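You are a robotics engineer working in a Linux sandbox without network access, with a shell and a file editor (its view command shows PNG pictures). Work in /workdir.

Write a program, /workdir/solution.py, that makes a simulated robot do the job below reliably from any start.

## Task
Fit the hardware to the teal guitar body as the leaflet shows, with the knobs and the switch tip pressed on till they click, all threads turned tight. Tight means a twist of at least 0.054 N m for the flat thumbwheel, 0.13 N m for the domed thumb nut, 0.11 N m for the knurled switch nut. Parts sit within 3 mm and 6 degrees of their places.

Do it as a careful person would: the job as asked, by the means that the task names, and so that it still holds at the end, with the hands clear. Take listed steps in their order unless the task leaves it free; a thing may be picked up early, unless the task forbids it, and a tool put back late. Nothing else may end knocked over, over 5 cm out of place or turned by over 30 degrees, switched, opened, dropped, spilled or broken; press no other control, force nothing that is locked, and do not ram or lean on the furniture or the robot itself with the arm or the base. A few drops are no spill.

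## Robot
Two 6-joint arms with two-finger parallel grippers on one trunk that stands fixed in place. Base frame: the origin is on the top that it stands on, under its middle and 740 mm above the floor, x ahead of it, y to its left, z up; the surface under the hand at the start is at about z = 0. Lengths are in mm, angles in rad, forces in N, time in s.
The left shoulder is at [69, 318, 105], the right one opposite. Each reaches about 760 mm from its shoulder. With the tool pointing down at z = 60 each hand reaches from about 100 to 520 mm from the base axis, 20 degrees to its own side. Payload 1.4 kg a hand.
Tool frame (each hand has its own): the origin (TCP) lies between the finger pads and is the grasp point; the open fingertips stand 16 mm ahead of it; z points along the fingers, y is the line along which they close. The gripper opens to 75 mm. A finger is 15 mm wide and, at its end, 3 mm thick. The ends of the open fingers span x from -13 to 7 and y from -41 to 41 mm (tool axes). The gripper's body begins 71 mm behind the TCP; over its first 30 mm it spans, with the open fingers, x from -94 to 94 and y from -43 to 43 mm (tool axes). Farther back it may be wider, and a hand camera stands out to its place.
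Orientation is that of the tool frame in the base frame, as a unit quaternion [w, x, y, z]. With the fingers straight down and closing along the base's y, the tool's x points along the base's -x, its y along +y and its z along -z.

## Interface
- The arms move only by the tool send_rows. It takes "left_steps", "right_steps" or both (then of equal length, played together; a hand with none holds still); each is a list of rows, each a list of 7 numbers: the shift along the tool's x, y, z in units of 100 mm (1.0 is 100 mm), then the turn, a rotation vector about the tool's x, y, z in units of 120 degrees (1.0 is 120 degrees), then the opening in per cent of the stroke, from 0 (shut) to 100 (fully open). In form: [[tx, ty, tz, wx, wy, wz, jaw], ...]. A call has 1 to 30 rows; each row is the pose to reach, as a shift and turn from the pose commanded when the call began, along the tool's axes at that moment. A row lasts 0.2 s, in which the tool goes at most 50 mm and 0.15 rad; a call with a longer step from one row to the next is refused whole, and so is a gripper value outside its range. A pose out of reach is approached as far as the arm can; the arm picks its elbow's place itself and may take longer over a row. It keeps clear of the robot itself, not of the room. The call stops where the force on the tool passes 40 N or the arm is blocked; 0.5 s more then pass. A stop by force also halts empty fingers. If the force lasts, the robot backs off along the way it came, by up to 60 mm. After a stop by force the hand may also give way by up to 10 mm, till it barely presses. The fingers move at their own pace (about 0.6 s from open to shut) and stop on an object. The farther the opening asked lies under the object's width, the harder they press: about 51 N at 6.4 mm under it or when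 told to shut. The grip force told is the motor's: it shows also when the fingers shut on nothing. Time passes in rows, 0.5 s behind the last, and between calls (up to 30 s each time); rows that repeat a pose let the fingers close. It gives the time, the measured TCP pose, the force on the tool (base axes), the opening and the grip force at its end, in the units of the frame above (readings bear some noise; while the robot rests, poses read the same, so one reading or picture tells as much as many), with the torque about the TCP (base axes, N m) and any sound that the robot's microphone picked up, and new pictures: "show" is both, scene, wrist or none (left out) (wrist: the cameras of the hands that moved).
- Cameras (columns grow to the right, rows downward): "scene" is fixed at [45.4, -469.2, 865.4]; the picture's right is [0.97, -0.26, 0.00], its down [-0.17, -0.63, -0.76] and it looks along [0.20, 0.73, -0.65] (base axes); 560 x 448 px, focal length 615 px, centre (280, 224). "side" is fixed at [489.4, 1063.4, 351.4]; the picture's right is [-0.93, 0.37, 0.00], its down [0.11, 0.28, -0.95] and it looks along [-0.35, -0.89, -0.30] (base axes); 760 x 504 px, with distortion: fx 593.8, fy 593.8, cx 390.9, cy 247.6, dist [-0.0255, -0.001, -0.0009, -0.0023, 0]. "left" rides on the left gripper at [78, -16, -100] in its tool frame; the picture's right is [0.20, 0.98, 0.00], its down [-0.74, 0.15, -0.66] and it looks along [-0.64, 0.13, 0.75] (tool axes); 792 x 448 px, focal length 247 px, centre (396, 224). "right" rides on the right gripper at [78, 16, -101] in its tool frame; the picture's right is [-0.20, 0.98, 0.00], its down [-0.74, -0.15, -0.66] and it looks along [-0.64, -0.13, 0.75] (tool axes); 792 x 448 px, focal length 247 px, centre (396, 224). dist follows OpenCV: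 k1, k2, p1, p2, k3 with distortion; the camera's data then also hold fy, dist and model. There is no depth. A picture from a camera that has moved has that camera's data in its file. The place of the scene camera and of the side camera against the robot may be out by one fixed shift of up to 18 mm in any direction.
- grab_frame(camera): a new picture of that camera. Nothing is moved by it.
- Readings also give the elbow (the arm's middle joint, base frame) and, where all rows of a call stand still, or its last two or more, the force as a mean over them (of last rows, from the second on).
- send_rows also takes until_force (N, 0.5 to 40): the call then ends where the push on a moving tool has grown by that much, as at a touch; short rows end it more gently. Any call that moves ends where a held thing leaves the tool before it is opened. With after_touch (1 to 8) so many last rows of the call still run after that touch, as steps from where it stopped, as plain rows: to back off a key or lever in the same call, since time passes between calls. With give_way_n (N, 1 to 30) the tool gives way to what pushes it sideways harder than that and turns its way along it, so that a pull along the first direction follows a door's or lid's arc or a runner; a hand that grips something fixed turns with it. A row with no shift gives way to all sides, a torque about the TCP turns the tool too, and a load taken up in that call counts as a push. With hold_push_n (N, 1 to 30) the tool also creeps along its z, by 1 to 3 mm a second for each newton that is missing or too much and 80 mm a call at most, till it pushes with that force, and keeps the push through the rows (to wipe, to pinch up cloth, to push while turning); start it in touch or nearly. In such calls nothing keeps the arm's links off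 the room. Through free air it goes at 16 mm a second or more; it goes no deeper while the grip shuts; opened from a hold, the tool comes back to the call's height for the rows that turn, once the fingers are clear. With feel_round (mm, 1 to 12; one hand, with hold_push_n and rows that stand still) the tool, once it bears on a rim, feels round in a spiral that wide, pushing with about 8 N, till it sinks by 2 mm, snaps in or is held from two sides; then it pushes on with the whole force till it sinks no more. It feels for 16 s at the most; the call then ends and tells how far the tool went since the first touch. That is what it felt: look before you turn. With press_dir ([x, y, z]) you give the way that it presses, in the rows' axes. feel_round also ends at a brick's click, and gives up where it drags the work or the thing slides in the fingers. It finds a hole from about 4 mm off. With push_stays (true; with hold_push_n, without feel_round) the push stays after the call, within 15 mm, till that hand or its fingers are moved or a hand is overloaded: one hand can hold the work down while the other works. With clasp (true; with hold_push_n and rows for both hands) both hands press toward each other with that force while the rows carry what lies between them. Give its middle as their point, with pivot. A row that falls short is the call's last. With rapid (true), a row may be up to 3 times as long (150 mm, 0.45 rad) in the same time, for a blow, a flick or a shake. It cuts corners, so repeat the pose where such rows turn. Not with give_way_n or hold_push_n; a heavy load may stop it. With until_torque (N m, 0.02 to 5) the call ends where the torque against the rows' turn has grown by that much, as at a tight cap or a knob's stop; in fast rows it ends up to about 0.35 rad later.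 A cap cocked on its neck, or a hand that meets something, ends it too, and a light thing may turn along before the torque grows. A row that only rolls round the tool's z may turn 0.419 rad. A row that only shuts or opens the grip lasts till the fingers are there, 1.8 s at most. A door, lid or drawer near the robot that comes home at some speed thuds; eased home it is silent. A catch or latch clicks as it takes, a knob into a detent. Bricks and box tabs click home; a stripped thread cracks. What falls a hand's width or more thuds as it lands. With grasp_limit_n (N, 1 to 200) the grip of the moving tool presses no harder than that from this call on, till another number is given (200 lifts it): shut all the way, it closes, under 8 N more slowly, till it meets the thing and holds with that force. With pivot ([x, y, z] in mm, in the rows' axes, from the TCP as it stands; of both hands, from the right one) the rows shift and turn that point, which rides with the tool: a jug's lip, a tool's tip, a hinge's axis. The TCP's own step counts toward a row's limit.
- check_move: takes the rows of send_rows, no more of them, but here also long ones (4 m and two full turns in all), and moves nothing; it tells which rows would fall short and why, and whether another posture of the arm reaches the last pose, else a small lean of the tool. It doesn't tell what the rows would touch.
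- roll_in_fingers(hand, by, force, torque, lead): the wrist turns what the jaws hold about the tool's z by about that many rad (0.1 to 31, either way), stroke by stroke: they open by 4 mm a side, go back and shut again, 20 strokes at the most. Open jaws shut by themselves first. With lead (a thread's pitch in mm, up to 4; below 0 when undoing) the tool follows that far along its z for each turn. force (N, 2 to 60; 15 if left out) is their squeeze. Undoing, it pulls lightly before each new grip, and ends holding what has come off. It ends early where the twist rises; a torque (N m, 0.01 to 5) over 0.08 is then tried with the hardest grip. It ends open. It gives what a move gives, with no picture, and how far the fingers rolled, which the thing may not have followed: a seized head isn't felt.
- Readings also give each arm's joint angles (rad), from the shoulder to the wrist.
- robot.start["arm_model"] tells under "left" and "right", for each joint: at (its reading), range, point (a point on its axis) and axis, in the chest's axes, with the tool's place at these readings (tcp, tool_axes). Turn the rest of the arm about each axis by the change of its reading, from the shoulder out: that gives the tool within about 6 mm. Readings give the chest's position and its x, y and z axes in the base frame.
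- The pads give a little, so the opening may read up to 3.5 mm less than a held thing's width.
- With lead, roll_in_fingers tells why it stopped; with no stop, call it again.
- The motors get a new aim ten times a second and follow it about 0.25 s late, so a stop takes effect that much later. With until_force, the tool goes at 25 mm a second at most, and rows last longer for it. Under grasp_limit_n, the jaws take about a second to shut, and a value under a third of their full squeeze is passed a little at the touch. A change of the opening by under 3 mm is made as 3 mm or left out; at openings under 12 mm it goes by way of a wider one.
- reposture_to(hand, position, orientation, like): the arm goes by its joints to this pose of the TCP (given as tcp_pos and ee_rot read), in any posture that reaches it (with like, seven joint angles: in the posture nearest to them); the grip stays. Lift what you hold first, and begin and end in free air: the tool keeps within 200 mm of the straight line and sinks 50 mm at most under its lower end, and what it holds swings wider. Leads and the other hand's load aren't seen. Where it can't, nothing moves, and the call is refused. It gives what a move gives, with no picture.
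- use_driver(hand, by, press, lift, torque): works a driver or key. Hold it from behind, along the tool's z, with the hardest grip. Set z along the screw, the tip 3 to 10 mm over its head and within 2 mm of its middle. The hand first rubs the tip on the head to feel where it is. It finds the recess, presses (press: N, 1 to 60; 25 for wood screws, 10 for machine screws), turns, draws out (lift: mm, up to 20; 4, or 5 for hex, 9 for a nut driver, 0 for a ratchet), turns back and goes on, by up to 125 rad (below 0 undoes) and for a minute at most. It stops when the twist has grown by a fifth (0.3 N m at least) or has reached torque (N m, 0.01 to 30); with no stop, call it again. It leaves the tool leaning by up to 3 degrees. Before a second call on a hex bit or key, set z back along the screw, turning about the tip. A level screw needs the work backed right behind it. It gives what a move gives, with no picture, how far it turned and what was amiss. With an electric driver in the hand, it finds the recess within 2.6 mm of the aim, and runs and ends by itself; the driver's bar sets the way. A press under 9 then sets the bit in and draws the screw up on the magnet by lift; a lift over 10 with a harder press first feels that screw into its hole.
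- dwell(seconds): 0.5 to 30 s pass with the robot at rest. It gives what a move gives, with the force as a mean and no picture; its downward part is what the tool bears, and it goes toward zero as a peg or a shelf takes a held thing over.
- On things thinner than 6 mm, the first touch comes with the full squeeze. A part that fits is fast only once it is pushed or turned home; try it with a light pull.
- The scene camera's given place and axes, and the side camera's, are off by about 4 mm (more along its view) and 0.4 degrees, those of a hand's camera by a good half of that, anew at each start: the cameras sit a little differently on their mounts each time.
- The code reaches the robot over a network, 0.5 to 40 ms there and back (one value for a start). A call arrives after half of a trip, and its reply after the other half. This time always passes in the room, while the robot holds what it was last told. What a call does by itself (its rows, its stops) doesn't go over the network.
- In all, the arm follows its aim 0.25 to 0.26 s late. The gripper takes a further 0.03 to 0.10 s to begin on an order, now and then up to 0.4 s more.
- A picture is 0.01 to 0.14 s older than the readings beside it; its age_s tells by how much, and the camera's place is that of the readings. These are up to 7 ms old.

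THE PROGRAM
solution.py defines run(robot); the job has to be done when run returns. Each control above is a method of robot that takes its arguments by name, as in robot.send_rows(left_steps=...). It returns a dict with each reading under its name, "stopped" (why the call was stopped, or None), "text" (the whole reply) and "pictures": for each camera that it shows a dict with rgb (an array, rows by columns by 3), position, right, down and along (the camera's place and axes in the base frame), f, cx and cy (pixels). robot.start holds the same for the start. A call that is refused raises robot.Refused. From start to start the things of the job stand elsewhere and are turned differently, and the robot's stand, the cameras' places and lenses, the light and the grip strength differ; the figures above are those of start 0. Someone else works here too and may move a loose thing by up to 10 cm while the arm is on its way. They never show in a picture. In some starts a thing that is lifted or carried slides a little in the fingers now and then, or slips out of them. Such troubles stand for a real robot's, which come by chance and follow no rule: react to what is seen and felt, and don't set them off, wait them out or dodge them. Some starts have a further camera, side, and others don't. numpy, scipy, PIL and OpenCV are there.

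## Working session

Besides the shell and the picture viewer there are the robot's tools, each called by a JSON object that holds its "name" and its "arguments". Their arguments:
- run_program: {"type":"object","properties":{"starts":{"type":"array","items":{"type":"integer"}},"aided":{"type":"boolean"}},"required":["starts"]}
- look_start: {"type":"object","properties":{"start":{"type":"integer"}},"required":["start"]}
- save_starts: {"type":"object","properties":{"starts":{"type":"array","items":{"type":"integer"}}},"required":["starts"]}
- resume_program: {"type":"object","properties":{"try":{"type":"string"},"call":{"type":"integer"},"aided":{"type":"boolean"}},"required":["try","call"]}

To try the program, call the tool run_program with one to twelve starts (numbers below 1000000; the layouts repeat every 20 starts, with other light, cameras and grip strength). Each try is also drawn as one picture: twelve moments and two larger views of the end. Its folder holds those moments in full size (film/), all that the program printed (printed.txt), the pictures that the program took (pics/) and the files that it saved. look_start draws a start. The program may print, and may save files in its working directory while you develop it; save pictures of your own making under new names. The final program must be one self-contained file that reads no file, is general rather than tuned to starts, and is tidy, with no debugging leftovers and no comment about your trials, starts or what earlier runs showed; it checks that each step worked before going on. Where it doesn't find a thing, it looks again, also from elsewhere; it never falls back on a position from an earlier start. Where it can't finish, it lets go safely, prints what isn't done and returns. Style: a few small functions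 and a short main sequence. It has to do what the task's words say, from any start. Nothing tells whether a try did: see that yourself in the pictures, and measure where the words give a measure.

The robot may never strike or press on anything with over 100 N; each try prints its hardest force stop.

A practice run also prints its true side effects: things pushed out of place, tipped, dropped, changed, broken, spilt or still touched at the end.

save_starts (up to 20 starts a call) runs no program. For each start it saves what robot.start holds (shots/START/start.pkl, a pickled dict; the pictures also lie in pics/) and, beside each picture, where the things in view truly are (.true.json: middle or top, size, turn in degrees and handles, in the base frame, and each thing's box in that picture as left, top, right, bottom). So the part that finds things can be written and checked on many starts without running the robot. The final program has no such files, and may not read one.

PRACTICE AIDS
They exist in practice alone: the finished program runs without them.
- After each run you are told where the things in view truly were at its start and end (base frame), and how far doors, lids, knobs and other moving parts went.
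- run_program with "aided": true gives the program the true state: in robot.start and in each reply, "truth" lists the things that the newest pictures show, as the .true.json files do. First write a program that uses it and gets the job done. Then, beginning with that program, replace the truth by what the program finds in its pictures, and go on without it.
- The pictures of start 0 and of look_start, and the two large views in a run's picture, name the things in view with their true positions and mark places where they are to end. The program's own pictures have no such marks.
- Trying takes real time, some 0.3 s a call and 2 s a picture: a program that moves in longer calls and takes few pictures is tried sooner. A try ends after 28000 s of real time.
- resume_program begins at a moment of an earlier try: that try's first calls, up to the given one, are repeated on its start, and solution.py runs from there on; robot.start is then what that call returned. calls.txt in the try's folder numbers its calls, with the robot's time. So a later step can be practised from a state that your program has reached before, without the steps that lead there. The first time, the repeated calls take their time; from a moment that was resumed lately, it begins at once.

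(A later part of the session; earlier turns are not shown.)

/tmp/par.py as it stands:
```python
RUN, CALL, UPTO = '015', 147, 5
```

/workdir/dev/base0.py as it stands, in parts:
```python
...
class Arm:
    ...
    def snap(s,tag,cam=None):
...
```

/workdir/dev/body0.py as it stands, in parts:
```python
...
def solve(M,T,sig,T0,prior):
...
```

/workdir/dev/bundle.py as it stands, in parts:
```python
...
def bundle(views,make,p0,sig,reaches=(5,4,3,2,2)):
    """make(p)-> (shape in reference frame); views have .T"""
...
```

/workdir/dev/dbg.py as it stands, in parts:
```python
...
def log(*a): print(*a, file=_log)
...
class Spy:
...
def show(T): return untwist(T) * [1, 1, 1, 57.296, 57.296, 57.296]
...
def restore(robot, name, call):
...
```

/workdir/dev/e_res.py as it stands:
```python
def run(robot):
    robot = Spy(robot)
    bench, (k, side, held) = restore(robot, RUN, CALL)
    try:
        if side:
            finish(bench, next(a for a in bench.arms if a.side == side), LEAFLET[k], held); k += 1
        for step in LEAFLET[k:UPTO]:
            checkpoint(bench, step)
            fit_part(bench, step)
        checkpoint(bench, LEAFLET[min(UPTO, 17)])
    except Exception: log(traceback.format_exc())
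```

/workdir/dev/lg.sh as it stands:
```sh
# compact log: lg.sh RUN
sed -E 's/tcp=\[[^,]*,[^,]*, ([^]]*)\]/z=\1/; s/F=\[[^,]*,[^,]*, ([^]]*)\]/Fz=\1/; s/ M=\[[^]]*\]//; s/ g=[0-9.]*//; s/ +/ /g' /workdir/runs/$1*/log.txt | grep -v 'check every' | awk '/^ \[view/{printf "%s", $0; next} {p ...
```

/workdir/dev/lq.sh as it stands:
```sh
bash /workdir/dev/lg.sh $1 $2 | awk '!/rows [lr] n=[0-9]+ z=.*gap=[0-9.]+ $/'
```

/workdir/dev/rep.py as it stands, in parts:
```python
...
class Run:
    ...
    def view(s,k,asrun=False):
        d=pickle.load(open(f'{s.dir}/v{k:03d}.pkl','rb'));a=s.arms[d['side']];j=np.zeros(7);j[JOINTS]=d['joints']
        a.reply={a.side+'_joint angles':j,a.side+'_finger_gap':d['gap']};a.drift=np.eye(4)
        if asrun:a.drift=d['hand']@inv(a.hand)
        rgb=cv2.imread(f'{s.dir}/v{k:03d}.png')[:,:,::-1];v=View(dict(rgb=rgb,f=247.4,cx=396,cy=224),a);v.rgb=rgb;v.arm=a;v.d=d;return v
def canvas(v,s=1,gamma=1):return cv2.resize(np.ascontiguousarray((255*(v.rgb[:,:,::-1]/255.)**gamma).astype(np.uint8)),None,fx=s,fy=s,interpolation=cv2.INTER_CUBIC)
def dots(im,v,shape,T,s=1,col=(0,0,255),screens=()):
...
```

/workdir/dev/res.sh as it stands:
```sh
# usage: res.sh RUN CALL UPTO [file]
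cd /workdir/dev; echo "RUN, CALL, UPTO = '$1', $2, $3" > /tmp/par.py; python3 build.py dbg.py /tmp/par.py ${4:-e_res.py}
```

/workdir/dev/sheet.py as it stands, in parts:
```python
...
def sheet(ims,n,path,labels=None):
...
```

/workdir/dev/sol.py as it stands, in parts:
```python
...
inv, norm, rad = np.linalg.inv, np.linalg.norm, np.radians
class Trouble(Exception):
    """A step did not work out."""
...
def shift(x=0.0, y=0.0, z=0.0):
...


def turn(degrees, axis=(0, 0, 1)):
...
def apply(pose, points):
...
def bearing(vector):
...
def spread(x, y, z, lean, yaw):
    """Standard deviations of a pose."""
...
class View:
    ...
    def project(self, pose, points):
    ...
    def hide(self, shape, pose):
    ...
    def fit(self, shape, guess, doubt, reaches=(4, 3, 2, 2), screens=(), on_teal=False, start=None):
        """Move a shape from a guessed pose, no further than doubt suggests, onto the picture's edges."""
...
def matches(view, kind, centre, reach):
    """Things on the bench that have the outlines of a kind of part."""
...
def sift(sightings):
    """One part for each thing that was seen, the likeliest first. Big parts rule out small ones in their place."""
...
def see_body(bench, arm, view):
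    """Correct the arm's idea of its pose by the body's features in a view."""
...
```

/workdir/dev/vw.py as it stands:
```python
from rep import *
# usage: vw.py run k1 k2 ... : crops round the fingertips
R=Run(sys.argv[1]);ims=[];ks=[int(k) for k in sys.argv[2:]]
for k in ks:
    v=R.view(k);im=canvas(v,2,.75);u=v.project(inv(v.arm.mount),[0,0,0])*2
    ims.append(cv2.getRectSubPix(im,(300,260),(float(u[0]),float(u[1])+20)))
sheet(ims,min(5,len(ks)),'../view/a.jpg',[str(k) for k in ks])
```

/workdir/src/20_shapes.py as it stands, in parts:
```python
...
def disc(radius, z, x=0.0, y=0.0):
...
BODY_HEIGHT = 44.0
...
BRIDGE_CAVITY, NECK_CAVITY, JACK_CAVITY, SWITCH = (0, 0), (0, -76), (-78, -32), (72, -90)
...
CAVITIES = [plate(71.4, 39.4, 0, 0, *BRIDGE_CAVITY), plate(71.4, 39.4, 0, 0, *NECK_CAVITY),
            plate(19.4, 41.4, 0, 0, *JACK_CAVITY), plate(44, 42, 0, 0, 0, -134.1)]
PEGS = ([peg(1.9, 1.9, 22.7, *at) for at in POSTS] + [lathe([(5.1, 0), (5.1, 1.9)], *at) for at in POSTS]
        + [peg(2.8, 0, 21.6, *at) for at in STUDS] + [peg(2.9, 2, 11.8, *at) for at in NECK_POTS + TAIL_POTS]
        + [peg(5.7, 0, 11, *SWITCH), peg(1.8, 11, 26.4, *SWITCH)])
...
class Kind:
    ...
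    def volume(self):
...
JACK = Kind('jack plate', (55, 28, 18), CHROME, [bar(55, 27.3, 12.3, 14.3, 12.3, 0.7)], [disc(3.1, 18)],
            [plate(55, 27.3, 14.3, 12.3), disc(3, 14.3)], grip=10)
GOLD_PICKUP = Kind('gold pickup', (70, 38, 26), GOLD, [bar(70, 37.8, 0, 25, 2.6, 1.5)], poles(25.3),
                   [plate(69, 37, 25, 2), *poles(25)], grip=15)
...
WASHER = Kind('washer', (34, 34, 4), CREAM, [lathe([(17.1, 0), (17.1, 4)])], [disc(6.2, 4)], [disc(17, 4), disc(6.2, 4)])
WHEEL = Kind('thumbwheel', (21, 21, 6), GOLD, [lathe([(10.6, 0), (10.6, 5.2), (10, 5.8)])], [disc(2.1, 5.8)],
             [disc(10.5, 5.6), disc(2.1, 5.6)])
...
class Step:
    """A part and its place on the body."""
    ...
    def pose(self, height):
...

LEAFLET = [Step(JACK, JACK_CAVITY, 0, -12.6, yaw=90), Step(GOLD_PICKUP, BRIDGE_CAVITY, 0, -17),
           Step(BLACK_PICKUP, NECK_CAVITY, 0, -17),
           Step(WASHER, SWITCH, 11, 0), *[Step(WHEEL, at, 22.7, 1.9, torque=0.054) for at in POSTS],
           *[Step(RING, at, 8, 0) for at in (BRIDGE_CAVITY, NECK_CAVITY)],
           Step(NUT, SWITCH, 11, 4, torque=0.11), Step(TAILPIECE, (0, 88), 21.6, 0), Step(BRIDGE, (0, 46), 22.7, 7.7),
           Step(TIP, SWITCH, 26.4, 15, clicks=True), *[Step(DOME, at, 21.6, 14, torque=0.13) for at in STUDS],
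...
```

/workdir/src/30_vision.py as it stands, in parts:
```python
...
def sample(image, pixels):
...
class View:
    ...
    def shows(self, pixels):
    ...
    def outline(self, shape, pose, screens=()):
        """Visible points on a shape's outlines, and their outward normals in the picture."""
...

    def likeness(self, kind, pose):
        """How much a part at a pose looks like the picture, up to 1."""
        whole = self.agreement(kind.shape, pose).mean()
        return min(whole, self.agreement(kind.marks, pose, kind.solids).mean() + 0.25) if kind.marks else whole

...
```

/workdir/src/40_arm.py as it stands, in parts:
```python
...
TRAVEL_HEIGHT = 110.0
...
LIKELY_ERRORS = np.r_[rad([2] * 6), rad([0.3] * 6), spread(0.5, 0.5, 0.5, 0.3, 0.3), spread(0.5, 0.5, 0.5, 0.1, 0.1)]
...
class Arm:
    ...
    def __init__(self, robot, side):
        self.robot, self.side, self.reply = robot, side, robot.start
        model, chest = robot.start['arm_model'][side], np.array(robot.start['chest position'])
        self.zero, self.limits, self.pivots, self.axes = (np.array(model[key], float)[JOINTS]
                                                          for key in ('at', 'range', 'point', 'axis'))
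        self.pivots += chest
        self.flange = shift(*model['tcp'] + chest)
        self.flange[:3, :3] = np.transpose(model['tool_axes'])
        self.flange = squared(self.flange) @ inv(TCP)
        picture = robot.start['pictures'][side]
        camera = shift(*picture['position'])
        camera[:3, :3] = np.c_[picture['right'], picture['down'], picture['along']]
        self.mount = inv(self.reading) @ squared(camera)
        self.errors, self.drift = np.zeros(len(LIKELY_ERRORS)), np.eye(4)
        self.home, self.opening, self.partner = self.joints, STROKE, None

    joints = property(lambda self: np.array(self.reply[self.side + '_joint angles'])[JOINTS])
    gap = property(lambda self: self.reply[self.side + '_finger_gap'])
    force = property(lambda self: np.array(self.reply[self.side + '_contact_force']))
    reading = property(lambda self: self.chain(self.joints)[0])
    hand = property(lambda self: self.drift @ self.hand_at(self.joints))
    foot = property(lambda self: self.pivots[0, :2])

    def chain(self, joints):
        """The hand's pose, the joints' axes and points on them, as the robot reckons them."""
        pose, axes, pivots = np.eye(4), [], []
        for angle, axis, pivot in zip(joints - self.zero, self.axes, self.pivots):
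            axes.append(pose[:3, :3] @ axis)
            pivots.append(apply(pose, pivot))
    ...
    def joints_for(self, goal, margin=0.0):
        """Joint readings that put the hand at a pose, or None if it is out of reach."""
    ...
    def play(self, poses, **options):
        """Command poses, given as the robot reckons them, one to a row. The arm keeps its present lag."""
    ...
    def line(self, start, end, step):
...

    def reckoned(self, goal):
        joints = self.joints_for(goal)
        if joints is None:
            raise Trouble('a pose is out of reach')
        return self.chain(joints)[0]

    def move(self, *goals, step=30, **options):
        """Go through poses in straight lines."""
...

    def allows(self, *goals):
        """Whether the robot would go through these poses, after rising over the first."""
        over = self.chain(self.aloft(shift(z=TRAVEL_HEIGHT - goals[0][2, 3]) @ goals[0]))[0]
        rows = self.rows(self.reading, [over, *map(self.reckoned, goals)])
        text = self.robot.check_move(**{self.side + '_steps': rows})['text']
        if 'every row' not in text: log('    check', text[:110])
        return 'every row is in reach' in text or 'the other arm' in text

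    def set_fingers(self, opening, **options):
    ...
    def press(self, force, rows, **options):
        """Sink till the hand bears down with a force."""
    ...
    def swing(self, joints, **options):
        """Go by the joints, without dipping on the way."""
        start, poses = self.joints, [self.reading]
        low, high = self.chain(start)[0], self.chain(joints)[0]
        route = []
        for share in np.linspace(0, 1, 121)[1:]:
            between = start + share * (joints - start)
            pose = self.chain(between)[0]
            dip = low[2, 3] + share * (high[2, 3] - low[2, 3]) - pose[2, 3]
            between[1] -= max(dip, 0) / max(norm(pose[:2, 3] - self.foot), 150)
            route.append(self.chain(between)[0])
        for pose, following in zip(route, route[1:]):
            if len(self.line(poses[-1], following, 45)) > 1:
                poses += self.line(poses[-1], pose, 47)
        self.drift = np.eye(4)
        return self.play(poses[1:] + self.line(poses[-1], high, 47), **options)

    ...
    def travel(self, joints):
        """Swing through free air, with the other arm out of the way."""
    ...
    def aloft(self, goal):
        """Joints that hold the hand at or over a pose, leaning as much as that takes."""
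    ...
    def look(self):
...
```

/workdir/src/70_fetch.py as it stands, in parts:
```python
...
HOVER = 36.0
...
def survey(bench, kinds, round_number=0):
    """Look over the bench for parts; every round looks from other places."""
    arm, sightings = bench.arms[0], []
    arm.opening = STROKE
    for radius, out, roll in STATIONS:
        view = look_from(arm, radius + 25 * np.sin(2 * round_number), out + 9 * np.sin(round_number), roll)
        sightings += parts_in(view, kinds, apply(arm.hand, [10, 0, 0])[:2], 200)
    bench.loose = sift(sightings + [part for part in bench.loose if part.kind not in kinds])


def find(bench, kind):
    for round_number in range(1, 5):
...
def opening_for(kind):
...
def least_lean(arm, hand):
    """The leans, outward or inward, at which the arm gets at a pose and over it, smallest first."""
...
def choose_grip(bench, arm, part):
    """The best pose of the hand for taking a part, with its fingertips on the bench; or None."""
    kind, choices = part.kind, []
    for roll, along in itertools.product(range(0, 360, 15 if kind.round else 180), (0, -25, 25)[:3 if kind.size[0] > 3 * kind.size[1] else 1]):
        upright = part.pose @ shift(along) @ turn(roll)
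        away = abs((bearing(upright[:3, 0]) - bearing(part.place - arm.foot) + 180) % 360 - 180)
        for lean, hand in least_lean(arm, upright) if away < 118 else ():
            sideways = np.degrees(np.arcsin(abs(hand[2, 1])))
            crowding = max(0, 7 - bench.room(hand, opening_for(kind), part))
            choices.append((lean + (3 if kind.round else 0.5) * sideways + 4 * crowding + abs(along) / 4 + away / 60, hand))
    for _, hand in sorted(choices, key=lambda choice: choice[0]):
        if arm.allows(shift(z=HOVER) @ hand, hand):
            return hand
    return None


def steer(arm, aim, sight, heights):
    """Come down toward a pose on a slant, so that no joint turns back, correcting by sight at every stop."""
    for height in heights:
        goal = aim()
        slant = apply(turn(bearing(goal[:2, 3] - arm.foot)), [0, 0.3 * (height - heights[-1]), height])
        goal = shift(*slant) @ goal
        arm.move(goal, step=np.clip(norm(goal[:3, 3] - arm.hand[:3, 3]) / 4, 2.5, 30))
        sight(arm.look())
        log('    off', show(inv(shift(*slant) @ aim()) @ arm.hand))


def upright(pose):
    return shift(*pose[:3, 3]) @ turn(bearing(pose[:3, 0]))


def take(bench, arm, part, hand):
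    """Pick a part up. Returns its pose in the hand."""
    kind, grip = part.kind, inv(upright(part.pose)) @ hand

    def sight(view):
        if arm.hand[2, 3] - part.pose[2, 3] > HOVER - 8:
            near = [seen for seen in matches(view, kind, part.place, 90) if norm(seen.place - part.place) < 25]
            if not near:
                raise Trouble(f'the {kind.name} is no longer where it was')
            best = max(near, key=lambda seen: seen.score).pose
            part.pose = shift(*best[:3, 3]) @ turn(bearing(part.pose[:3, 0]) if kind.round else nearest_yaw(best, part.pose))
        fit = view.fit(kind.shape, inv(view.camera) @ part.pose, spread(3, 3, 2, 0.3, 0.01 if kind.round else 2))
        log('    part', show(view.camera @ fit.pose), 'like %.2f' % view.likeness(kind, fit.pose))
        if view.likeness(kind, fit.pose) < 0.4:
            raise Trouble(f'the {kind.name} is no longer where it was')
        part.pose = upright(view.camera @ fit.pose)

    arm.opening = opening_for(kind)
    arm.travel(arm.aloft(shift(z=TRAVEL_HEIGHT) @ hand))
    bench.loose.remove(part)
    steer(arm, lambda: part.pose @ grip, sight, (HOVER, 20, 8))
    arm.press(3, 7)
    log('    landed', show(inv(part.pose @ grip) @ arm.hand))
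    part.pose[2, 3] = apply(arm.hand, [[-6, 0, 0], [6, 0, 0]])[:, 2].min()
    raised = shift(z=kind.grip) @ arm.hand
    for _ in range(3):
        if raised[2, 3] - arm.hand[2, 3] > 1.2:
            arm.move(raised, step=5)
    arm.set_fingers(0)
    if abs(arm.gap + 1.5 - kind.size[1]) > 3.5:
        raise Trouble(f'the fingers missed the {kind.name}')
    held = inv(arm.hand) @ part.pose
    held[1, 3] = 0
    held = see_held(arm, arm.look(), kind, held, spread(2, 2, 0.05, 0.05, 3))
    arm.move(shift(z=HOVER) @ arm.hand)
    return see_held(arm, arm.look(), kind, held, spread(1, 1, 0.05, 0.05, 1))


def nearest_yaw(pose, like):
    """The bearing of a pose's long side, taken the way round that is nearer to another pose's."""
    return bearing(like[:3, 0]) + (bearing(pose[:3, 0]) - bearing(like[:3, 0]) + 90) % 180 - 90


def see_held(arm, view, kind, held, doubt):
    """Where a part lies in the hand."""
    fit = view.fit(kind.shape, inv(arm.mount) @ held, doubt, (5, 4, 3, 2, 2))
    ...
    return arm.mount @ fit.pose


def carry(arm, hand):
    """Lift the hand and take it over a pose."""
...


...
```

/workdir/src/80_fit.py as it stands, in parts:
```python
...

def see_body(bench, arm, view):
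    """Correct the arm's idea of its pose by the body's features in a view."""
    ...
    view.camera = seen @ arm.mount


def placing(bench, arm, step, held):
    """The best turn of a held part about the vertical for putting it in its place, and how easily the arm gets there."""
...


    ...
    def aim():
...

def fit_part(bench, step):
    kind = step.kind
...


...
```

View /workdir/view/a.jpg

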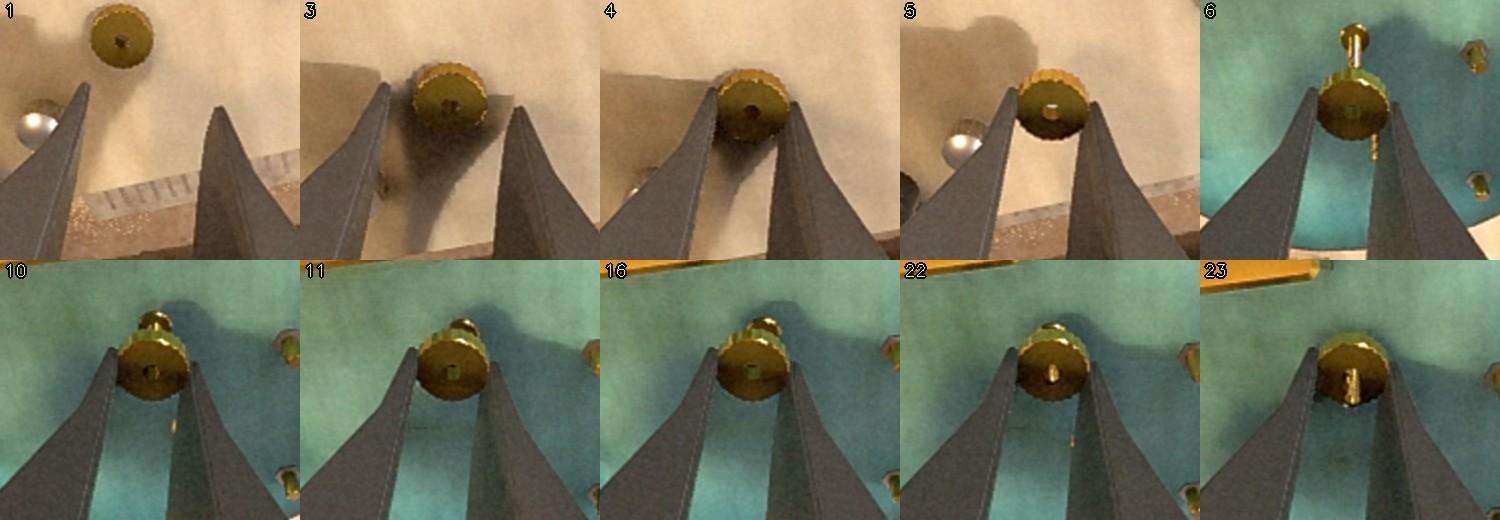

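```bash
cd /workdir/dev && python3 - <<'E'
from bundle import *
R=Run('016');ims=[]
for k in(3,4,5,6,10,22,23):
    v=R.view(k,True);im=canvas(v,6,.7);H=inv(v.arm.mount)
    if k>3:dots(im,v,WHEEL.shape,H@shift(.75,.15,0),6)
    if k>5:
        hid=v.hidden.copy();v.hide([WHEEL.volume()],H)
        f=v.fit(CAVITIES+PEGS,inv(v.camera)@R.body,spread(4,4,3,1,1),(8,6,4,3,2,2),[apply(shift(*a,-14),GOLD_PICKUP.volume()) for a in(BRIDGE_CAVITY,NECK_CAVITY)],True);v.hidden=hid
        dots(im,v,PEGS,f.pose,6,(255,0,255));print(k,'post foot in hand',apply(v.arm.mount@f.pose,[-37,46,0]),show(v.arm.mount@f.pose)[3:],f.edges)
    ims.append(cv2.getRectSubPix(im,(400,400),tuple(map(float,v.project(H,[0,0,0])*6))))
sheet(ims,4,'../view/a.jpg',list('abcdefg'))
E
```

```text
6 post foot in hand [  0.91   1.29 -47.91] [  0.29   0.43 -69.99] 154
10 post foot in hand [ -1.4    0.79 -23.77] [  0.23   0.07 -70.6 ] 156
22 post foot in hand [ -2.85  -0.24 -13.34] [  0.2    0.48 -70.63] 164
23 post foot in hand [-2.64 -0.05 -3.26] [  1.88  -1.09 -70.68] 154
```

View /workdir/view/a.jpg

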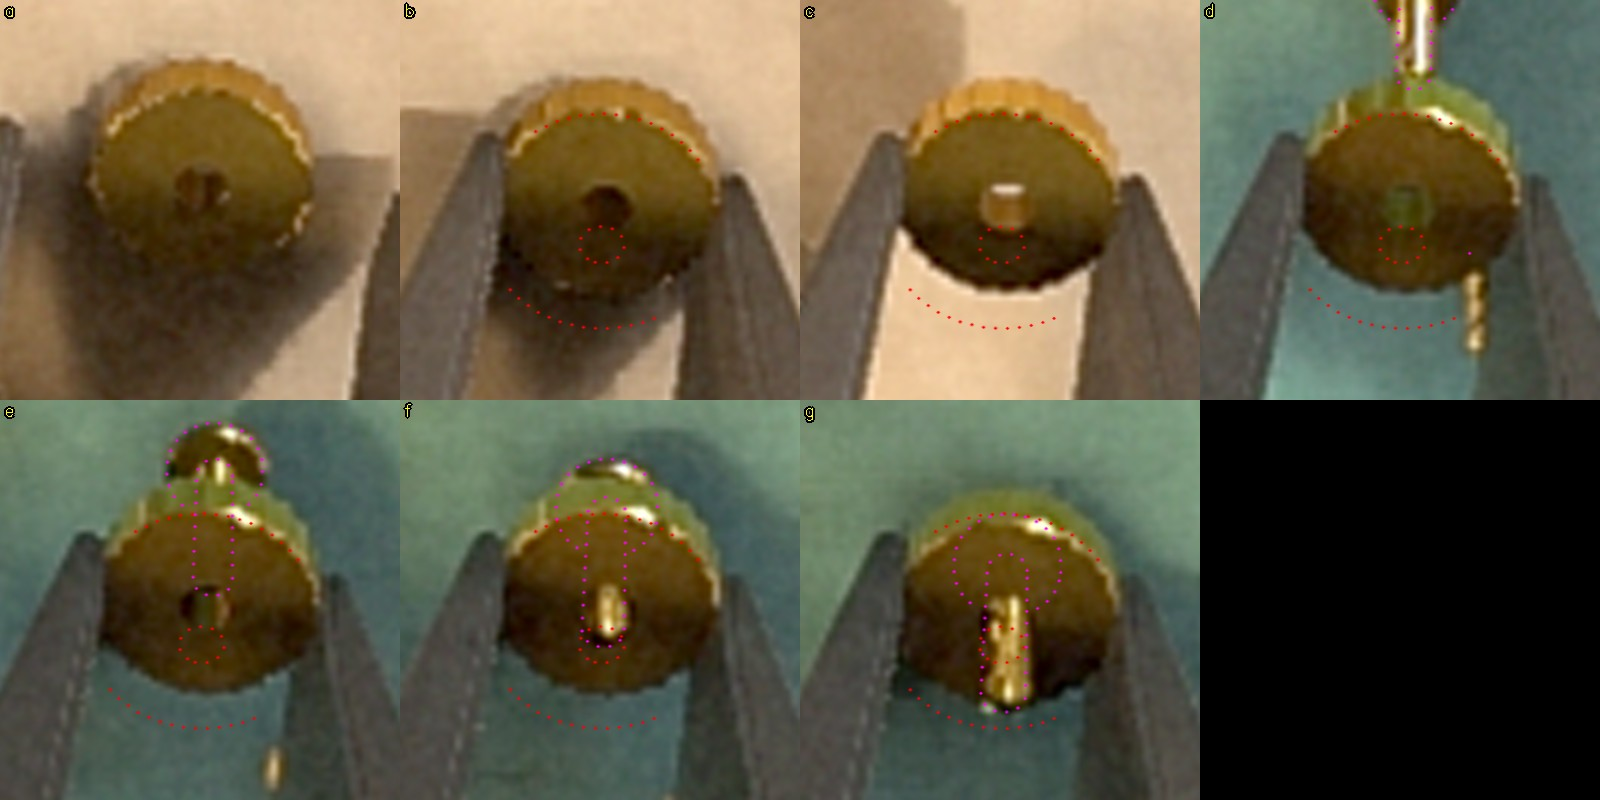

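```bash
cd /workdir
cat > dev/e_servo.py <<'E'
def run(robot):
    robot = Spy(robot)
    bench, _ = restore(robot, RUN, CALL)
    rng = np.random.default_rng(1); out = []
    try:
        arm = bench.arms[0]; arm.opening = 20
        def sight(): see_body(bench, arm, arm.look())
        def jmove(dq, n, tail=()):
            q = arm.joints; cmd[0] = cmd[0] + dq
            arm.play([arm.chain(q + dq * (k + 1) / n)[0] for k in range(n)] + [arm.chain(q + dq + t)[0] for t in tail])
        for trial in range(18):
            method = 'ABC'[trial % 3]
            if trial % 3 == 0:
                at = [(10, -38), (0, 110), (70, 20), (-10, 60), (60, -20), (-20, 130)][trial // 3]; p = apply(bench.body, [*at, 0]); roll = [60, 0, 70, 40, 90, -50][trial // 3]
                G = shift(*p) @ turn(bearing(p[:2] - arm.foot) + roll)
            if trial == 0: arm.travel(arm.aloft(shift(z=66) @ G))
            arm.move(shift(z=45) @ arm.hand if trial else arm.hand, shift(*rng.normal(0, 3, 2), 38) @ G); sight()
            H = shift(z=2.5) @ G; cmd = [arm.joints]; rec = []
            def note():
                sight(); e = apply(turn(-bearing(p[:2] - arm.foot)), arm.hand[:3, 3] - H[:3, 3]); rec.append((e, np.degrees(cmd[0] - arm.joints)))
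            d = arm.joints_for(shift(z=10) @ H) - arm.joints_for(H)
            if method == 'A':
                d[[0, 4, 5]] = rad([0.9, 0.9, 0.9]); d = np.sign(d) * np.maximum(abs(d), rad(0.9))
                for share, n in ((2, 3), (1, 5), (0.35, 4), (0, 3)):
                    jmove(arm.joints_for(H) + share * d - arm.joints, n)
                    if share < 2: note()
            if method == 'B':
                tail = [rad([0.5, 0.5, -0.5, 0.9, 0.9, 0.9]) * a for a in (1, -.85, .7, -.58, .46, -.36, .26, -.16, 0)]
                H = shift(z=5) @ G
                for n in (4, 1, 1):
                    jmove(arm.joints_for(H) - arm.joints, n, tail); note()
            if method == 'C':
                d[0] = rad(0.9)
                for share, n in ((2, 3), (1, 8), (0.35, 8), (0, 5)):
                    goal = H.copy()
                    if share < 1: goal[:3, :3] = arm.hand[:3, :3]
                    dq = arm.joints_for(goal) + share * d - arm.joints
                    if share < 1: dq[4:] = 0
                    jmove(dq, n)
                    if share < 2: note()
            arm.press(3, 4); note()
            log('RES', method, at, ' | '.join(str(e) for e, _ in rec)); log('LAG', ' '.join(str(l) for _, l in rec[:-1]))
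    except Exception: log(traceback.format_exc())
E
bash dev/res.sh 014 52 5 e_servo.py
```

```text
(no output)
```

{"name": "resume_program", "arguments": {"try": "014_start0", "call": 52}}

```text
start 0: the program ran to its end; ended at 268 s after 193 calls; force stops 0; side effects: hw body is still touched; picture: runs/017_start0/film.png
truly, at the start (base frame, mm): open black pickup middle [230.0, 325.0, 13.0], turned -34.0 degrees; cream pickup ring middle [375.0, 330.0, 4.0], turned 0.0 degrees; covered gold pickup middle [306.0, 317.0, 13.0], turned -7.0 degrees; cream pickup ring middle [455.0, 327.0, 4.0], turned 12.0 degrees; saddle bridge middle [495.0, 496.0, 7.0], turned -2.0 degrees; tailpiece middle [549.0, 496.0, 7.0], turned 5.0 degrees; jack plate middle [441.0, 422.0, 9.0], turned -64.0 degrees; cream switch washer middle [271.0, 415.0, 2.0], turned -67.0 degrees; flat thumbwheel middle [151.0, 505.0, 3.0], turned -61.0 degrees; domed thumb nut middle [251.0, 536.0, 7.0], turned -86.0 degrees; flat thumbwheel middle [210.0, 513.0, 3.0], turned -62.0 degrees; domed thumb nut middle [176.0, 430.0, 7.0], turned -87.0 degrees; black knob middle [294.0, 551.0, 8.0], turned -86.0 degrees; black knob middle [359.0, 473.0, 8.0], turned -71.0 degrees; orange knob middle [288.0, 484.0, 8.0], turned -87.0 degrees; orange knob middle [140.0, 306.0, 8.0], turned -126.0 degrees
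truly, at the end (base frame, mm): open black pickup middle [230.0, 325.0, 13.0], turned -34.0 degrees; cream pickup ring middle [375.0, 330.0, 4.0], turned 0.0 degrees; covered gold pickup middle [306.0, 317.0, 13.0], turned -7.0 degrees; cream pickup ring middle [455.0, 327.0, 4.0], turned 12.0 degrees; saddle bridge middle [495.0, 496.0, 7.0], turned -2.0 degrees; tailpiece middle [549.0, 496.0, 7.0], turned 5.0 degrees; jack plate middle [441.0, 422.0, 9.0], turned -64.0 degrees; cream switch washer middle [271.0, 415.0, 2.0], turned -67.0 degrees; flat thumbwheel middle [151.0, 505.0, 3.0], turned -61.0 degrees; domed thumb nut middle [251.0, 536.0, 7.0], turned -86.0 degrees; flat thumbwheel middle [210.0, 513.0, 3.0], turned -62.0 degrees; domed thumb nut middle [176.0, 430.0, 7.0], turned -87.0 degrees; black knob middle [294.0, 551.0, 8.0], turned -86.0 degrees; black knob middle [359.0, 473.0, 8.0], turned -71.0 degrees; orange knob middle [288.0, 484.0, 8.0], turned -87.0 degrees; orange knob middle [140.0, 306.0, 8.0], turned -126.0 degrees
```

```bash
cd /workdir; for m in A B C; do grep -A1 "RES $m" runs/017*/log.txt | grep -v '^--' | sed -E 's/ +/ /g'; done; tail -3 runs/017*/log.txt | cut -c1-200
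```

```text
RES A (10, -38) [ 0.68 -6.28 17.35] | [0.67 0.02 6.08] | [ 0.09 0.17 -1.09] | [ 0.64 0.19 -2.19]
LAG [-0.12 0.42 -0.32 0.21 -0.11 -0.48] [-0.02 0.27 0.02 -0.1 -0.16 -0.4 ] [-0.3 0.38 -0.16 0.1 -0.59 -0.48]
RES A (0, 110) [ 0.74 -3.02 13.71] | [ 1.35 -2.26 5.49] | [ 0.62 -0.34 1.1 ] | [ 0.3 -0.12 -2.35]
LAG [ 0.28 -0.05 0.35 -0.27 0.06 0.19] [ 0.07 -0.04 0.56 -0.31 0.06 0.29] [-0.13 0.17 0.71 -0.4 -0.22 -0.25]
RES A (70, 20) [ 1.36 -7.4 18.05] | [1.31 0.44 6.36] | [-0.19 -0.17 -0.5 ] | [-0.29 -0.04 -2.08]
LAG [-0.14 0.09 -0.08 -0.21 0.1 -0.03] [-0.12 0.02 0.17 -0.28 -0.21 -0.06] [-0.04 0.37 -0.32 0.22 0.01 -0.07]
RES A (-10, 60) [ 1.15 -4.63 15.19] | [-1.21 -0.55 2.37] | [-0.17 0.25 0.04] | [ 1.18 0.39 -2.25]
LAG [-0.26 0.31 0.33 -0.16 -0.26 0.13] [-0.49 0.4 -0.41 0.29 -0.33 0.23] [-0.21 0.49 -0.37 0.29 -0.1 0.47]
RES A (60, -20) [ 1.37 -5.56 15.37] | [ 1.2 -0.68 8.03] | [ 0.22 0.07 -0.68] | [-0.27 0.01 -2.3 ]
LAG [-0.27 -0.69 0.76 -0.45 -0.15 -0.43] [-0.45 -0.35 0.76 -0.27 -0.18 -0.33] [-0.2 -0.58 1.05 -0.53 -0.02 -0.43]
RES A (-20, 130) [ 1.24 -2.33 13.63] | [-0.06 -1.58 3.6 ] | [ 0.17 -0.2 -0.43] | [ 0.48 -0.08 -2.62]
LAG [-0.27 0.34 -0.11 0.2 -0.52 -0.13] [-0.14 -0.07 0.09 -0.1 -0.2 0.15] [-0.19 -0.13 0. 0.02 -0.29 -0.01]
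RES B (10, -38) [-0.04 -0.35 -2.05] | [-0.43 -0.67 0.21] | [-0.08 0.48 0.51] | [-0.06 0.47 -4.62]
LAG [-0. -0.28 0.07 -0.03 0.02 -0.03] [ 0.11 -0.25 0.19 -0.12 0.25 -0.02] [ 0.01 0.01 -0.08 0.07 0.07 -0.11]
RES B (0, 110) [-0.76 0.05 -1.59] | [1.18 0. 0.24] | [-0.35 -0.27 -1.26] | [ 0.57 -0.26 -4.8 ]
LAG [-0.1 -0.03 -0.36 0.24 0.19 -0.42] [-0.04 -0.19 0.04 0.03 0.06 -0.2 ] [-0.09 -0.38 -0.08 0.05 0.14 -0.35]
RES B (70, 20) [-1.39 1.21 -0.66] | [ 1.32 -0.62 0.51] | [ 0.55 0.67 -0.56] | [ 1. 0.71 -4.75]
LAG [ 0.07 -0.17 0.03 -0.43 -0.02 0.17] [ 0.15 -0.16 0.24 -0.43 0.16 0.21] [-0.04 -0.25 0.23 -0.17 -0.05 0.17]
RES B (-10, 60) [-0.55 -0.14 -0.35] | [-0.59 -0.47 0.06] | [ 0.71 -0.03 0.17] | [ 0.7 -0.06 -4.69]
LAG [-0.13 0.12 -0.17 0.26 0.05 0.12] [-0.01 0.08 -0.15 0.05 0.13 -0.01] [-0.2 0.07 -0.02 0.06 -0.02 -0.01]
RES B (60, -20) [ 0.4 -1.36 -0.34] | [-0.4 -0.56 -1.21] | [-1.11 -0.26 -0.57] | [-1.78 -0.33 -4.83]
LAG [-0.19 0.05 -0.18 0.28 -0.1 0.1 ] [-0.04 -0.24 0.07 -0.08 -0.21 -0.04] [-0.13 -0.21 -0.08 -0.11 0.08 -0.07]
RES B (-20, 130) [0.28 1.74 0.8 ] | [ 0.18 -0.23 -0.68] | [ 0.13 -0.31 0.43] | [ 0.29 -0.11 -5.23]
LAG [ 0.35 0.21 -0.09 -0.05 0.33 0.21] [ 0.27 0.04 -0.04 0.01 0.49 0.36] [ 0.24 0.24 -0.01 0.16 0.31 0.16]
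RES C (10, -38) [-0.58 -8.36 10.26] | [ 0.65 -3.15 4.25] | [ 0.36 -0.31 0.61] | [ 0.6 -0.24 -2.21]
LAG [-0.09 -0.78 1.08 -0.96 -0.15 -0.13] [-0.09 -0.34 0.45 -0.25 0.02 -0.19] [-0.12 -0.38 0.67 -0.44 0.02 -0.02]
RES C (0, 110) [ 0.24 -5.66 10.89] | [-0.25 -2.3 3.35] | [ 0.02 -1.16 0.39] | [ 0.61 -1.16 -2.3 ]
LAG [-0.08 0.16 -0.04 0.01 -0.03 -0.37] [-0.29 0.26 -0.24 0.21 -0.03 -0.14] [-0.15 -0.06 0.22 -0.32 -0.03 -0.26]
RES C (70, 20) [ 0.88 -10.66 11.17] | [ 1.96 -1.57 6.82] | [-0.3 0.25 -2.16] | [-0.32 0.27 -2.05]
LAG [-0.39 -0.09 -0. -0.01 -0.04 -0.34] [-0.3 -0.18 0.65 -0.53 -0.04 -0.11] [-0.19 -0.47 0.79 -0.61 0.02 -0.05]
RES C (-10, 60) [-0.46 -5.78 8.72] | [ 0.13 -2.6 3.5 ] | [ 1.68 -0.19 1.22] | [ 0.62 -0.14 -2.23]
LAG [-0.29 -0.1 0.16 -0.23 -0.21 -0.15] [-0.21 0.17 -0.2 0.03 -0.21 -0.04] [-0.22 -0.07 0.39 -0.21 -0.21 -0.15]
RES C (60, -20) [-0.25 -8.88 11.33] | [ 0.37 -2.92 3.45] | [1.4 0.42 1.62] | [ 0.76 0.44 -2.22]
LAG [-0.22 -0.02 0.41 -0.25 -0.57 -0.04] [-0.4 0.01 0.34 -0.34 -0.57 -0.04] [-0.39 -0.15 0.92 -0.66 -0.57 0.19]
RES C (-20, 130) [ 0.49 -5.18 9.15] | [-0.38 -2.51 3.75] | [-0.71 0.21 -0.26] | [-0.3 0.78 -2.51]
LAG [ 0.12 -0.35 0.33 -0.16 0.1 0.4 ] [-0.1 -0.37 0.4 -0.04 0.1 0.12] [-0.05 -0.29 0.23 -0.02 0.1 0.23]
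    body [-0.59 -0.11  0.32 -0.02  0.04 -0.05] edges 95 sup 0.65
RES C (-20, 130) [ 0.49 -5.18  9.15] | [-0.38 -2.51  3.75] | [-0.71  0.21 -0.26] | [-0.3   0.78 -2.51]
LAG [ 0.12 -0.35  0.33 -0.16  0.1   0.4 ] [-0.1  -0.37  0.4  -0.04  0.1   0.12] [-0.05 -0.29  0.23 -0.02  0.1   0.23]
```

```bash
cd /workdir
python3 - <<'E'
s=open('src/40_arm.py').read()
s=s.replace("self.errors, self.drift = np.zeros(len(LIKELY_ERRORS)), np.eye(4)","self.errors = np.zeros(len(LIKELY_ERRORS))")
s=s.replace("self.drift @ self.hand_at","self.hand_at").replace("        self.drift = np.eye(4)\n","")
s=s.replace("""    def reckoned(self, goal):
        joints = self.joints_for(goal)
        if joints is None:
            raise Trouble('a pose is out of reach')
        return self.chain(joints)[0]
""","""    def solve(self, goal):
        joints = self.joints_for(goal)
        if joints is None:
            raise Trouble('a pose is out of reach')
        return joints

    def reckoned(self, goal):
        return self.chain(self.solve(goal))[0]
""")
s=s.replace("    def allows(self","""    def steer(self, aim, sight):
        \"\"\"Come down on a pose from 20 mm over it. Every joint keeps turning one way, so that its friction stays
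        the same, and the aim is corrected by sight at each stop.\"\"\"
        slant = self.solve(shift(z=9) @ aim()) - self.solve(aim())
        slant[[0, 4, 5]] = 1e-3
        slant = np.sign(slant) * np.maximum(abs(slant), rad(0.8))
        for share, rows in ((2, 3), (1, 5), (0.35, 4), (0, 3)):
            route = np.linspace(self.joints, self.solve(aim()) + share * slant, rows + 1)
            poses = [self.chain(joints)[0] for joints in route]
            self.play([pose for pair in zip(poses, poses[1:]) for pose in self.line(*pair, 30)])
            if share < 2:
                sight(self.look())
        log('    off', show(inv(aim()) @ self.hand))

    def allows(self""")
open('src/40_arm.py','w').write(s)

s=open('src/30_vision.py').read()
s=s.replace("    def likeness(self","""    def snap(self, kind, pose, xs, ys):
        \"\"\"A part's pose, shifted within its own plane to where its outlines best match the picture.\"\"\"
        points, normals = self.outline(kind.shape, pose)
        if len(points) < 4:
            return pose
        shifts = np.array(list(itertools.product(xs, ys, [0])))
        pixels = self.project(pose, points + shifts[:, None])
        match = (sample(self.grain, pixels) @ [1, 1j] * (normals @ [1, -1j]) ** 2).real * self.shows(pixels)
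        return pose @ shift(*shifts[match.mean(1).argmax()])

    def likeness(self""")
open('src/30_vision.py','w').write(s)

s=open('src/20_shapes.py').read()
s=s.replace("[disc(2.1, 5.8)],","[disc(2.2, 5.8), disc(10.3, 5.7)],")
s=s.replace("Step(JACK, JACK_CAVITY, 0, -12.6","Step(JACK, JACK_CAVITY, 0, -12.3").replace("0, -17)","0, -14)").replace("grip=15","grip=14")
open('src/20_shapes.py','w').write(s)

s=open('src/70_fetch.py').read()
a=s.index('def steer(');b=s.index('def nearest_yaw')
s=s[:a]+'''def upright(pose):
    return shift(*pose[:3, 3]) @ turn(bearing(pose[:3, 0]))


def span(reach, step=0.5):
    return np.arange(-reach, reach + step / 2, step)


def see_standing(view, part, reach):
    """Bring up to date where a part stands, given its height."""
    kind = part.kind
    rough = view.snap(kind, inv(view.camera) @ part.pose, span(reach), span(reach))
    fit = view.fit(kind.shape, rough, spread(1, 1, 0.01, 0.01, 0.01 if kind.round else 2), (3, 2, 2))
    log('    part', show(view.camera @ fit.pose), 'like %.2f' % view.likeness(kind, fit.pose))
    if view.likeness(kind, fit.pose) < 0.4:
        raise Trouble(f'the {kind.name} is no longer where it was')
    part.pose = upright(view.camera @ fit.pose)


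def land_round(arm, part, grip):
    """Set the open fingertips down on the bench, on both sides of a part."""
    kind = part.kind
    arm.move(shift(z=HOVER) @ part.pose @ grip)
    near = [seen for seen in matches(arm.look(), kind, part.place, 90) if norm(seen.place - part.place) < 25]
    if not near:
        raise Trouble(f'the {kind.name} is no longer where it was')
    best = max(near, key=lambda seen: seen.score).pose
    part.pose = shift(*best[:2, 3], part.pose[2, 3]) @ turn(bearing(part.pose[:3, 0]) if kind.round else nearest_yaw(best, part.pose))
    for _ in range(3):
        arm.steer(lambda: shift(z=6) @ part.pose @ grip, lambda view: see_standing(view, part, 4))
        arm.press(3, 6)
        part.pose[2, 3] = apply(arm.hand, [[-6, 0, 0], [6, 0, 0]])[:, 2].min()
        see_standing(arm.look(), part, 6)
        off = (inv(part.pose @ grip) @ arm.hand)[:2, 3]
        log('    landed', off)
        if norm(off) < (2 if kind.round else 4):
            return
        arm.move(shift(z=20) @ arm.hand)


def take(bench, arm, part, hand):
    """Pick a part up. Returns its pose in the hand."""
    kind = part.kind
    arm.opening = opening_for(kind)
    arm.travel(arm.aloft(shift(z=TRAVEL_HEIGHT) @ hand))
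    bench.loose.remove(part)
    land_round(arm, part, inv(part.pose) @ hand)
    raised = shift(z=kind.grip) @ arm.hand
    for _ in range(3):
        if raised[2, 3] - arm.hand[2, 3] > 1.2:
            arm.move(raised, step=5)
    held = inv(arm.hand) @ part.pose
    held[1, 3] = 0
    arm.set_fingers(0)
    if abs(arm.gap + 1.5 - kind.size[1]) > 3.5:
        raise Trouble(f'the fingers missed the {kind.name}')
    arm.move(shift(z=HOVER) @ arm.hand)
    return see_held(arm, arm.look(), kind, held)


'''+s[b:]
a=s.index('def see_held');b=s.index('def carry')
s=s[:a]+'''def see_held(arm, view, kind, held):
    """Where a part lies in the hand."""
    rough = view.snap(kind, inv(arm.mount) @ held, span(2.5), span(2.5))
    fit = view.fit(kind.shape, rough, spread(1, 1, 0.01, 0.01, 0.01 if kind.round else 2), (3, 2, 2))
    log('    held', show(arm.mount @ fit.pose), 'like %.2f sup %.2f' % (view.likeness(kind, fit.pose), fit.support))
    return arm.mount @ fit.pose


'''+s[b:]
s=s.replace("upright = part.pose @ shift(along)","level = part.pose @ shift(along)").replace("bearing(upright[:3, 0])","bearing(level[:3, 0])").replace("least_lean(arm, upright)","least_lean(arm, level)")
s=s.replace("    bench.loose = sift(sightings + [part for part in bench.loose if part.kind not in kinds])\n","    bench.loose = sift(sightings + [part for part in bench.loose if part.kind not in kinds])\n    for part in bench.loose:\n        part.pose = shift(*part.place) @ turn(bearing(part.pose[:3, 0]))\n")
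open('src/70_fetch.py','w').write(s)

s=open('src/80_fit.py').read()
a=s.index('def see_body');b=s.index('def placing')
s=s[:a]+'''def see_body(bench, view):
    """Bring the body's pose up to date by its features in a view."""
    screens = [apply(part.pose, part.kind.volume()) for part in bench.fitted]
    shape = CAVITIES + PEGS + [solid for part in bench.fitted if part.kind.round for solid in part.shape[:1]]
    guess = shift(*bench.body[:2, 3], BODY_HEIGHT) @ turn(bearing(bench.body[:3, 0]))
    fit = view.fit(shape, inv(view.camera) @ guess, spread(3, 3, 2, 0.5, 1), (6, 4, 3, 2, 2), screens, True)
    log('    body', show(view.camera @ fit.pose), 'edges %d sup %.2f' % (fit.edges, fit.support))
    bench.body = view.camera @ fit.pose


'''+s[b:]
a=s.index('    def sight(view):');b=s.index('def fit_part')
s=s[:a]+'''    def sight(view):
        view.hide([kind.volume()], inv(arm.mount) @ held)
        see_body(bench, view)

    def offset():
        return inv(bench.body @ step.pose(0)) @ arm.hand @ held @ turn(-yaw)

    carry(arm, aim())
    arm.swing(arm.aloft(shift(z=26) @ aim()))
    for attempt in range(4):
        view = arm.look()
        held = see_held(arm, view, kind, held)
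        sight(view)
        arm.steer(lambda: shift(z=2) @ aim(), sight)
        arm.press(4, 5)
        sight(arm.look())
        log('    AT', show(inv(held) @ inv(arm.hand) @ bench.body @ step.pose(0) @ turn(yaw)), 'in hand', apply(inv(arm.hand) @ bench.body, [*step.at, offset()[2, 3]]), held[:3, 3])
        if offset()[2, 3] < step.entry - 2:
            break
        arm.move(shift(z=22) @ aim(), step=10)
    for _ in range(3):
        before = arm.hand[2, 3]
        arm.press(6, 6)
        log('    at', show(offset()))
        if before - arm.hand[2, 3] < 1:
            break
    return held


'''+s[b:]
s=s.replace("see_body(bench, arm, view)","see_body(bench, view)")
open('src/80_fit.py','w').write(s)
s=open('dev/rep.py').read()
s=s.replace(";a.drift=np.eye(4)","").replace("        if asrun:a.drift=d['hand']@inv(a.hand)\n","")
open('dev/rep.py','w').write(s)
s=open('dev/e_res.py').read()
s=s.replace("for step in LEAFLET[k:UPTO]:","for step in (LEAFLET[k:UPTO] if isinstance(UPTO, int) else [LEAFLET[i] for i in UPTO]):").replace("LEAFLET[min(UPTO, 17)]","LEAFLET[min(17, LEAFLET.index(step) + 1)]")
open('dev/e_res.py','w').write(s)
E
bash dev/res.sh 014 52 "[0,1,2,4]"
```

```text
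(no output)
```

{"name": "resume_program", "arguments": {"try": "014_start0", "call": 52}}

```text
start 0: the program ran to its end; ended at 377 s after 180 calls; force stops 0; side effects: none; picture: runs/018_start0/film.png
truly, at the start (base frame, mm): open black pickup middle [230.0, 325.0, 13.0], turned -34.0 degrees; cream pickup ring middle [375.0, 330.0, 4.0], turned 0.0 degrees; covered gold pickup middle [306.0, 317.0, 13.0], turned -7.0 degrees; cream pickup ring middle [455.0, 327.0, 4.0], turned 12.0 degrees; saddle bridge middle [495.0, 496.0, 7.0], turned -2.0 degrees; tailpiece middle [549.0, 496.0, 7.0], turned 5.0 degrees; jack plate middle [441.0, 422.0, 9.0], turned -64.0 degrees; cream switch washer middle [271.0, 415.0, 2.0], turned -67.0 degrees; flat thumbwheel middle [151.0, 505.0, 3.0], turned -61.0 degrees; domed thumb nut middle [251.0, 536.0, 7.0], turned -86.0 degrees; flat thumbwheel middle [210.0, 513.0, 3.0], turned -62.0 degrees; domed thumb nut middle [176.0, 430.0, 7.0], turned -87.0 degrees; black knob middle [294.0, 551.0, 8.0], turned -86.0 degrees; black knob middle [359.0, 473.0, 8.0], turned -71.0 degrees; orange knob middle [288.0, 484.0, 8.0], turned -87.0 degrees; orange knob middle [140.0, 306.0, 8.0], turned -126.0 degrees
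truly, at the end (base frame, mm): open black pickup middle [345.0, -10.0, 42.0], turned -90.0 degrees; cream pickup ring middle [375.0, 330.0, 4.0], turned 0.0 degrees; covered gold pickup middle [346.0, 65.0, 42.0], turned -90.0 degrees; cream pickup ring middle [455.0, 327.0, 4.0], turned 12.0 degrees; saddle bridge middle [495.0, 496.0, 7.0], turned -2.0 degrees; tailpiece middle [549.0, 496.0, 7.0], turned 5.0 degrees; jack plate middle [267.0, 34.0, 40.0], turned -89.0 degrees; cream switch washer middle [271.0, 415.0, 2.0], turned -67.0 degrees; flat thumbwheel middle [151.0, 505.0, 3.0], turned -61.0 degrees; domed thumb nut middle [251.0, 536.0, 7.0], turned -86.0 degrees; flat thumbwheel middle [308.0, 111.0, 49.0], turned -80.0 degrees; domed thumb nut middle [176.0, 430.0, 7.0], turned -87.0 degrees; black knob middle [294.0, 551.0, 8.0], turned -86.0 degrees; black knob middle [359.0, 473.0, 8.0], turned -71.0 degrees; orange knob middle [288.0, 484.0, 8.0], turned -87.0 degrees; orange knob middle [140.0, 306.0, 8.0], turned -126.0 degrees
```

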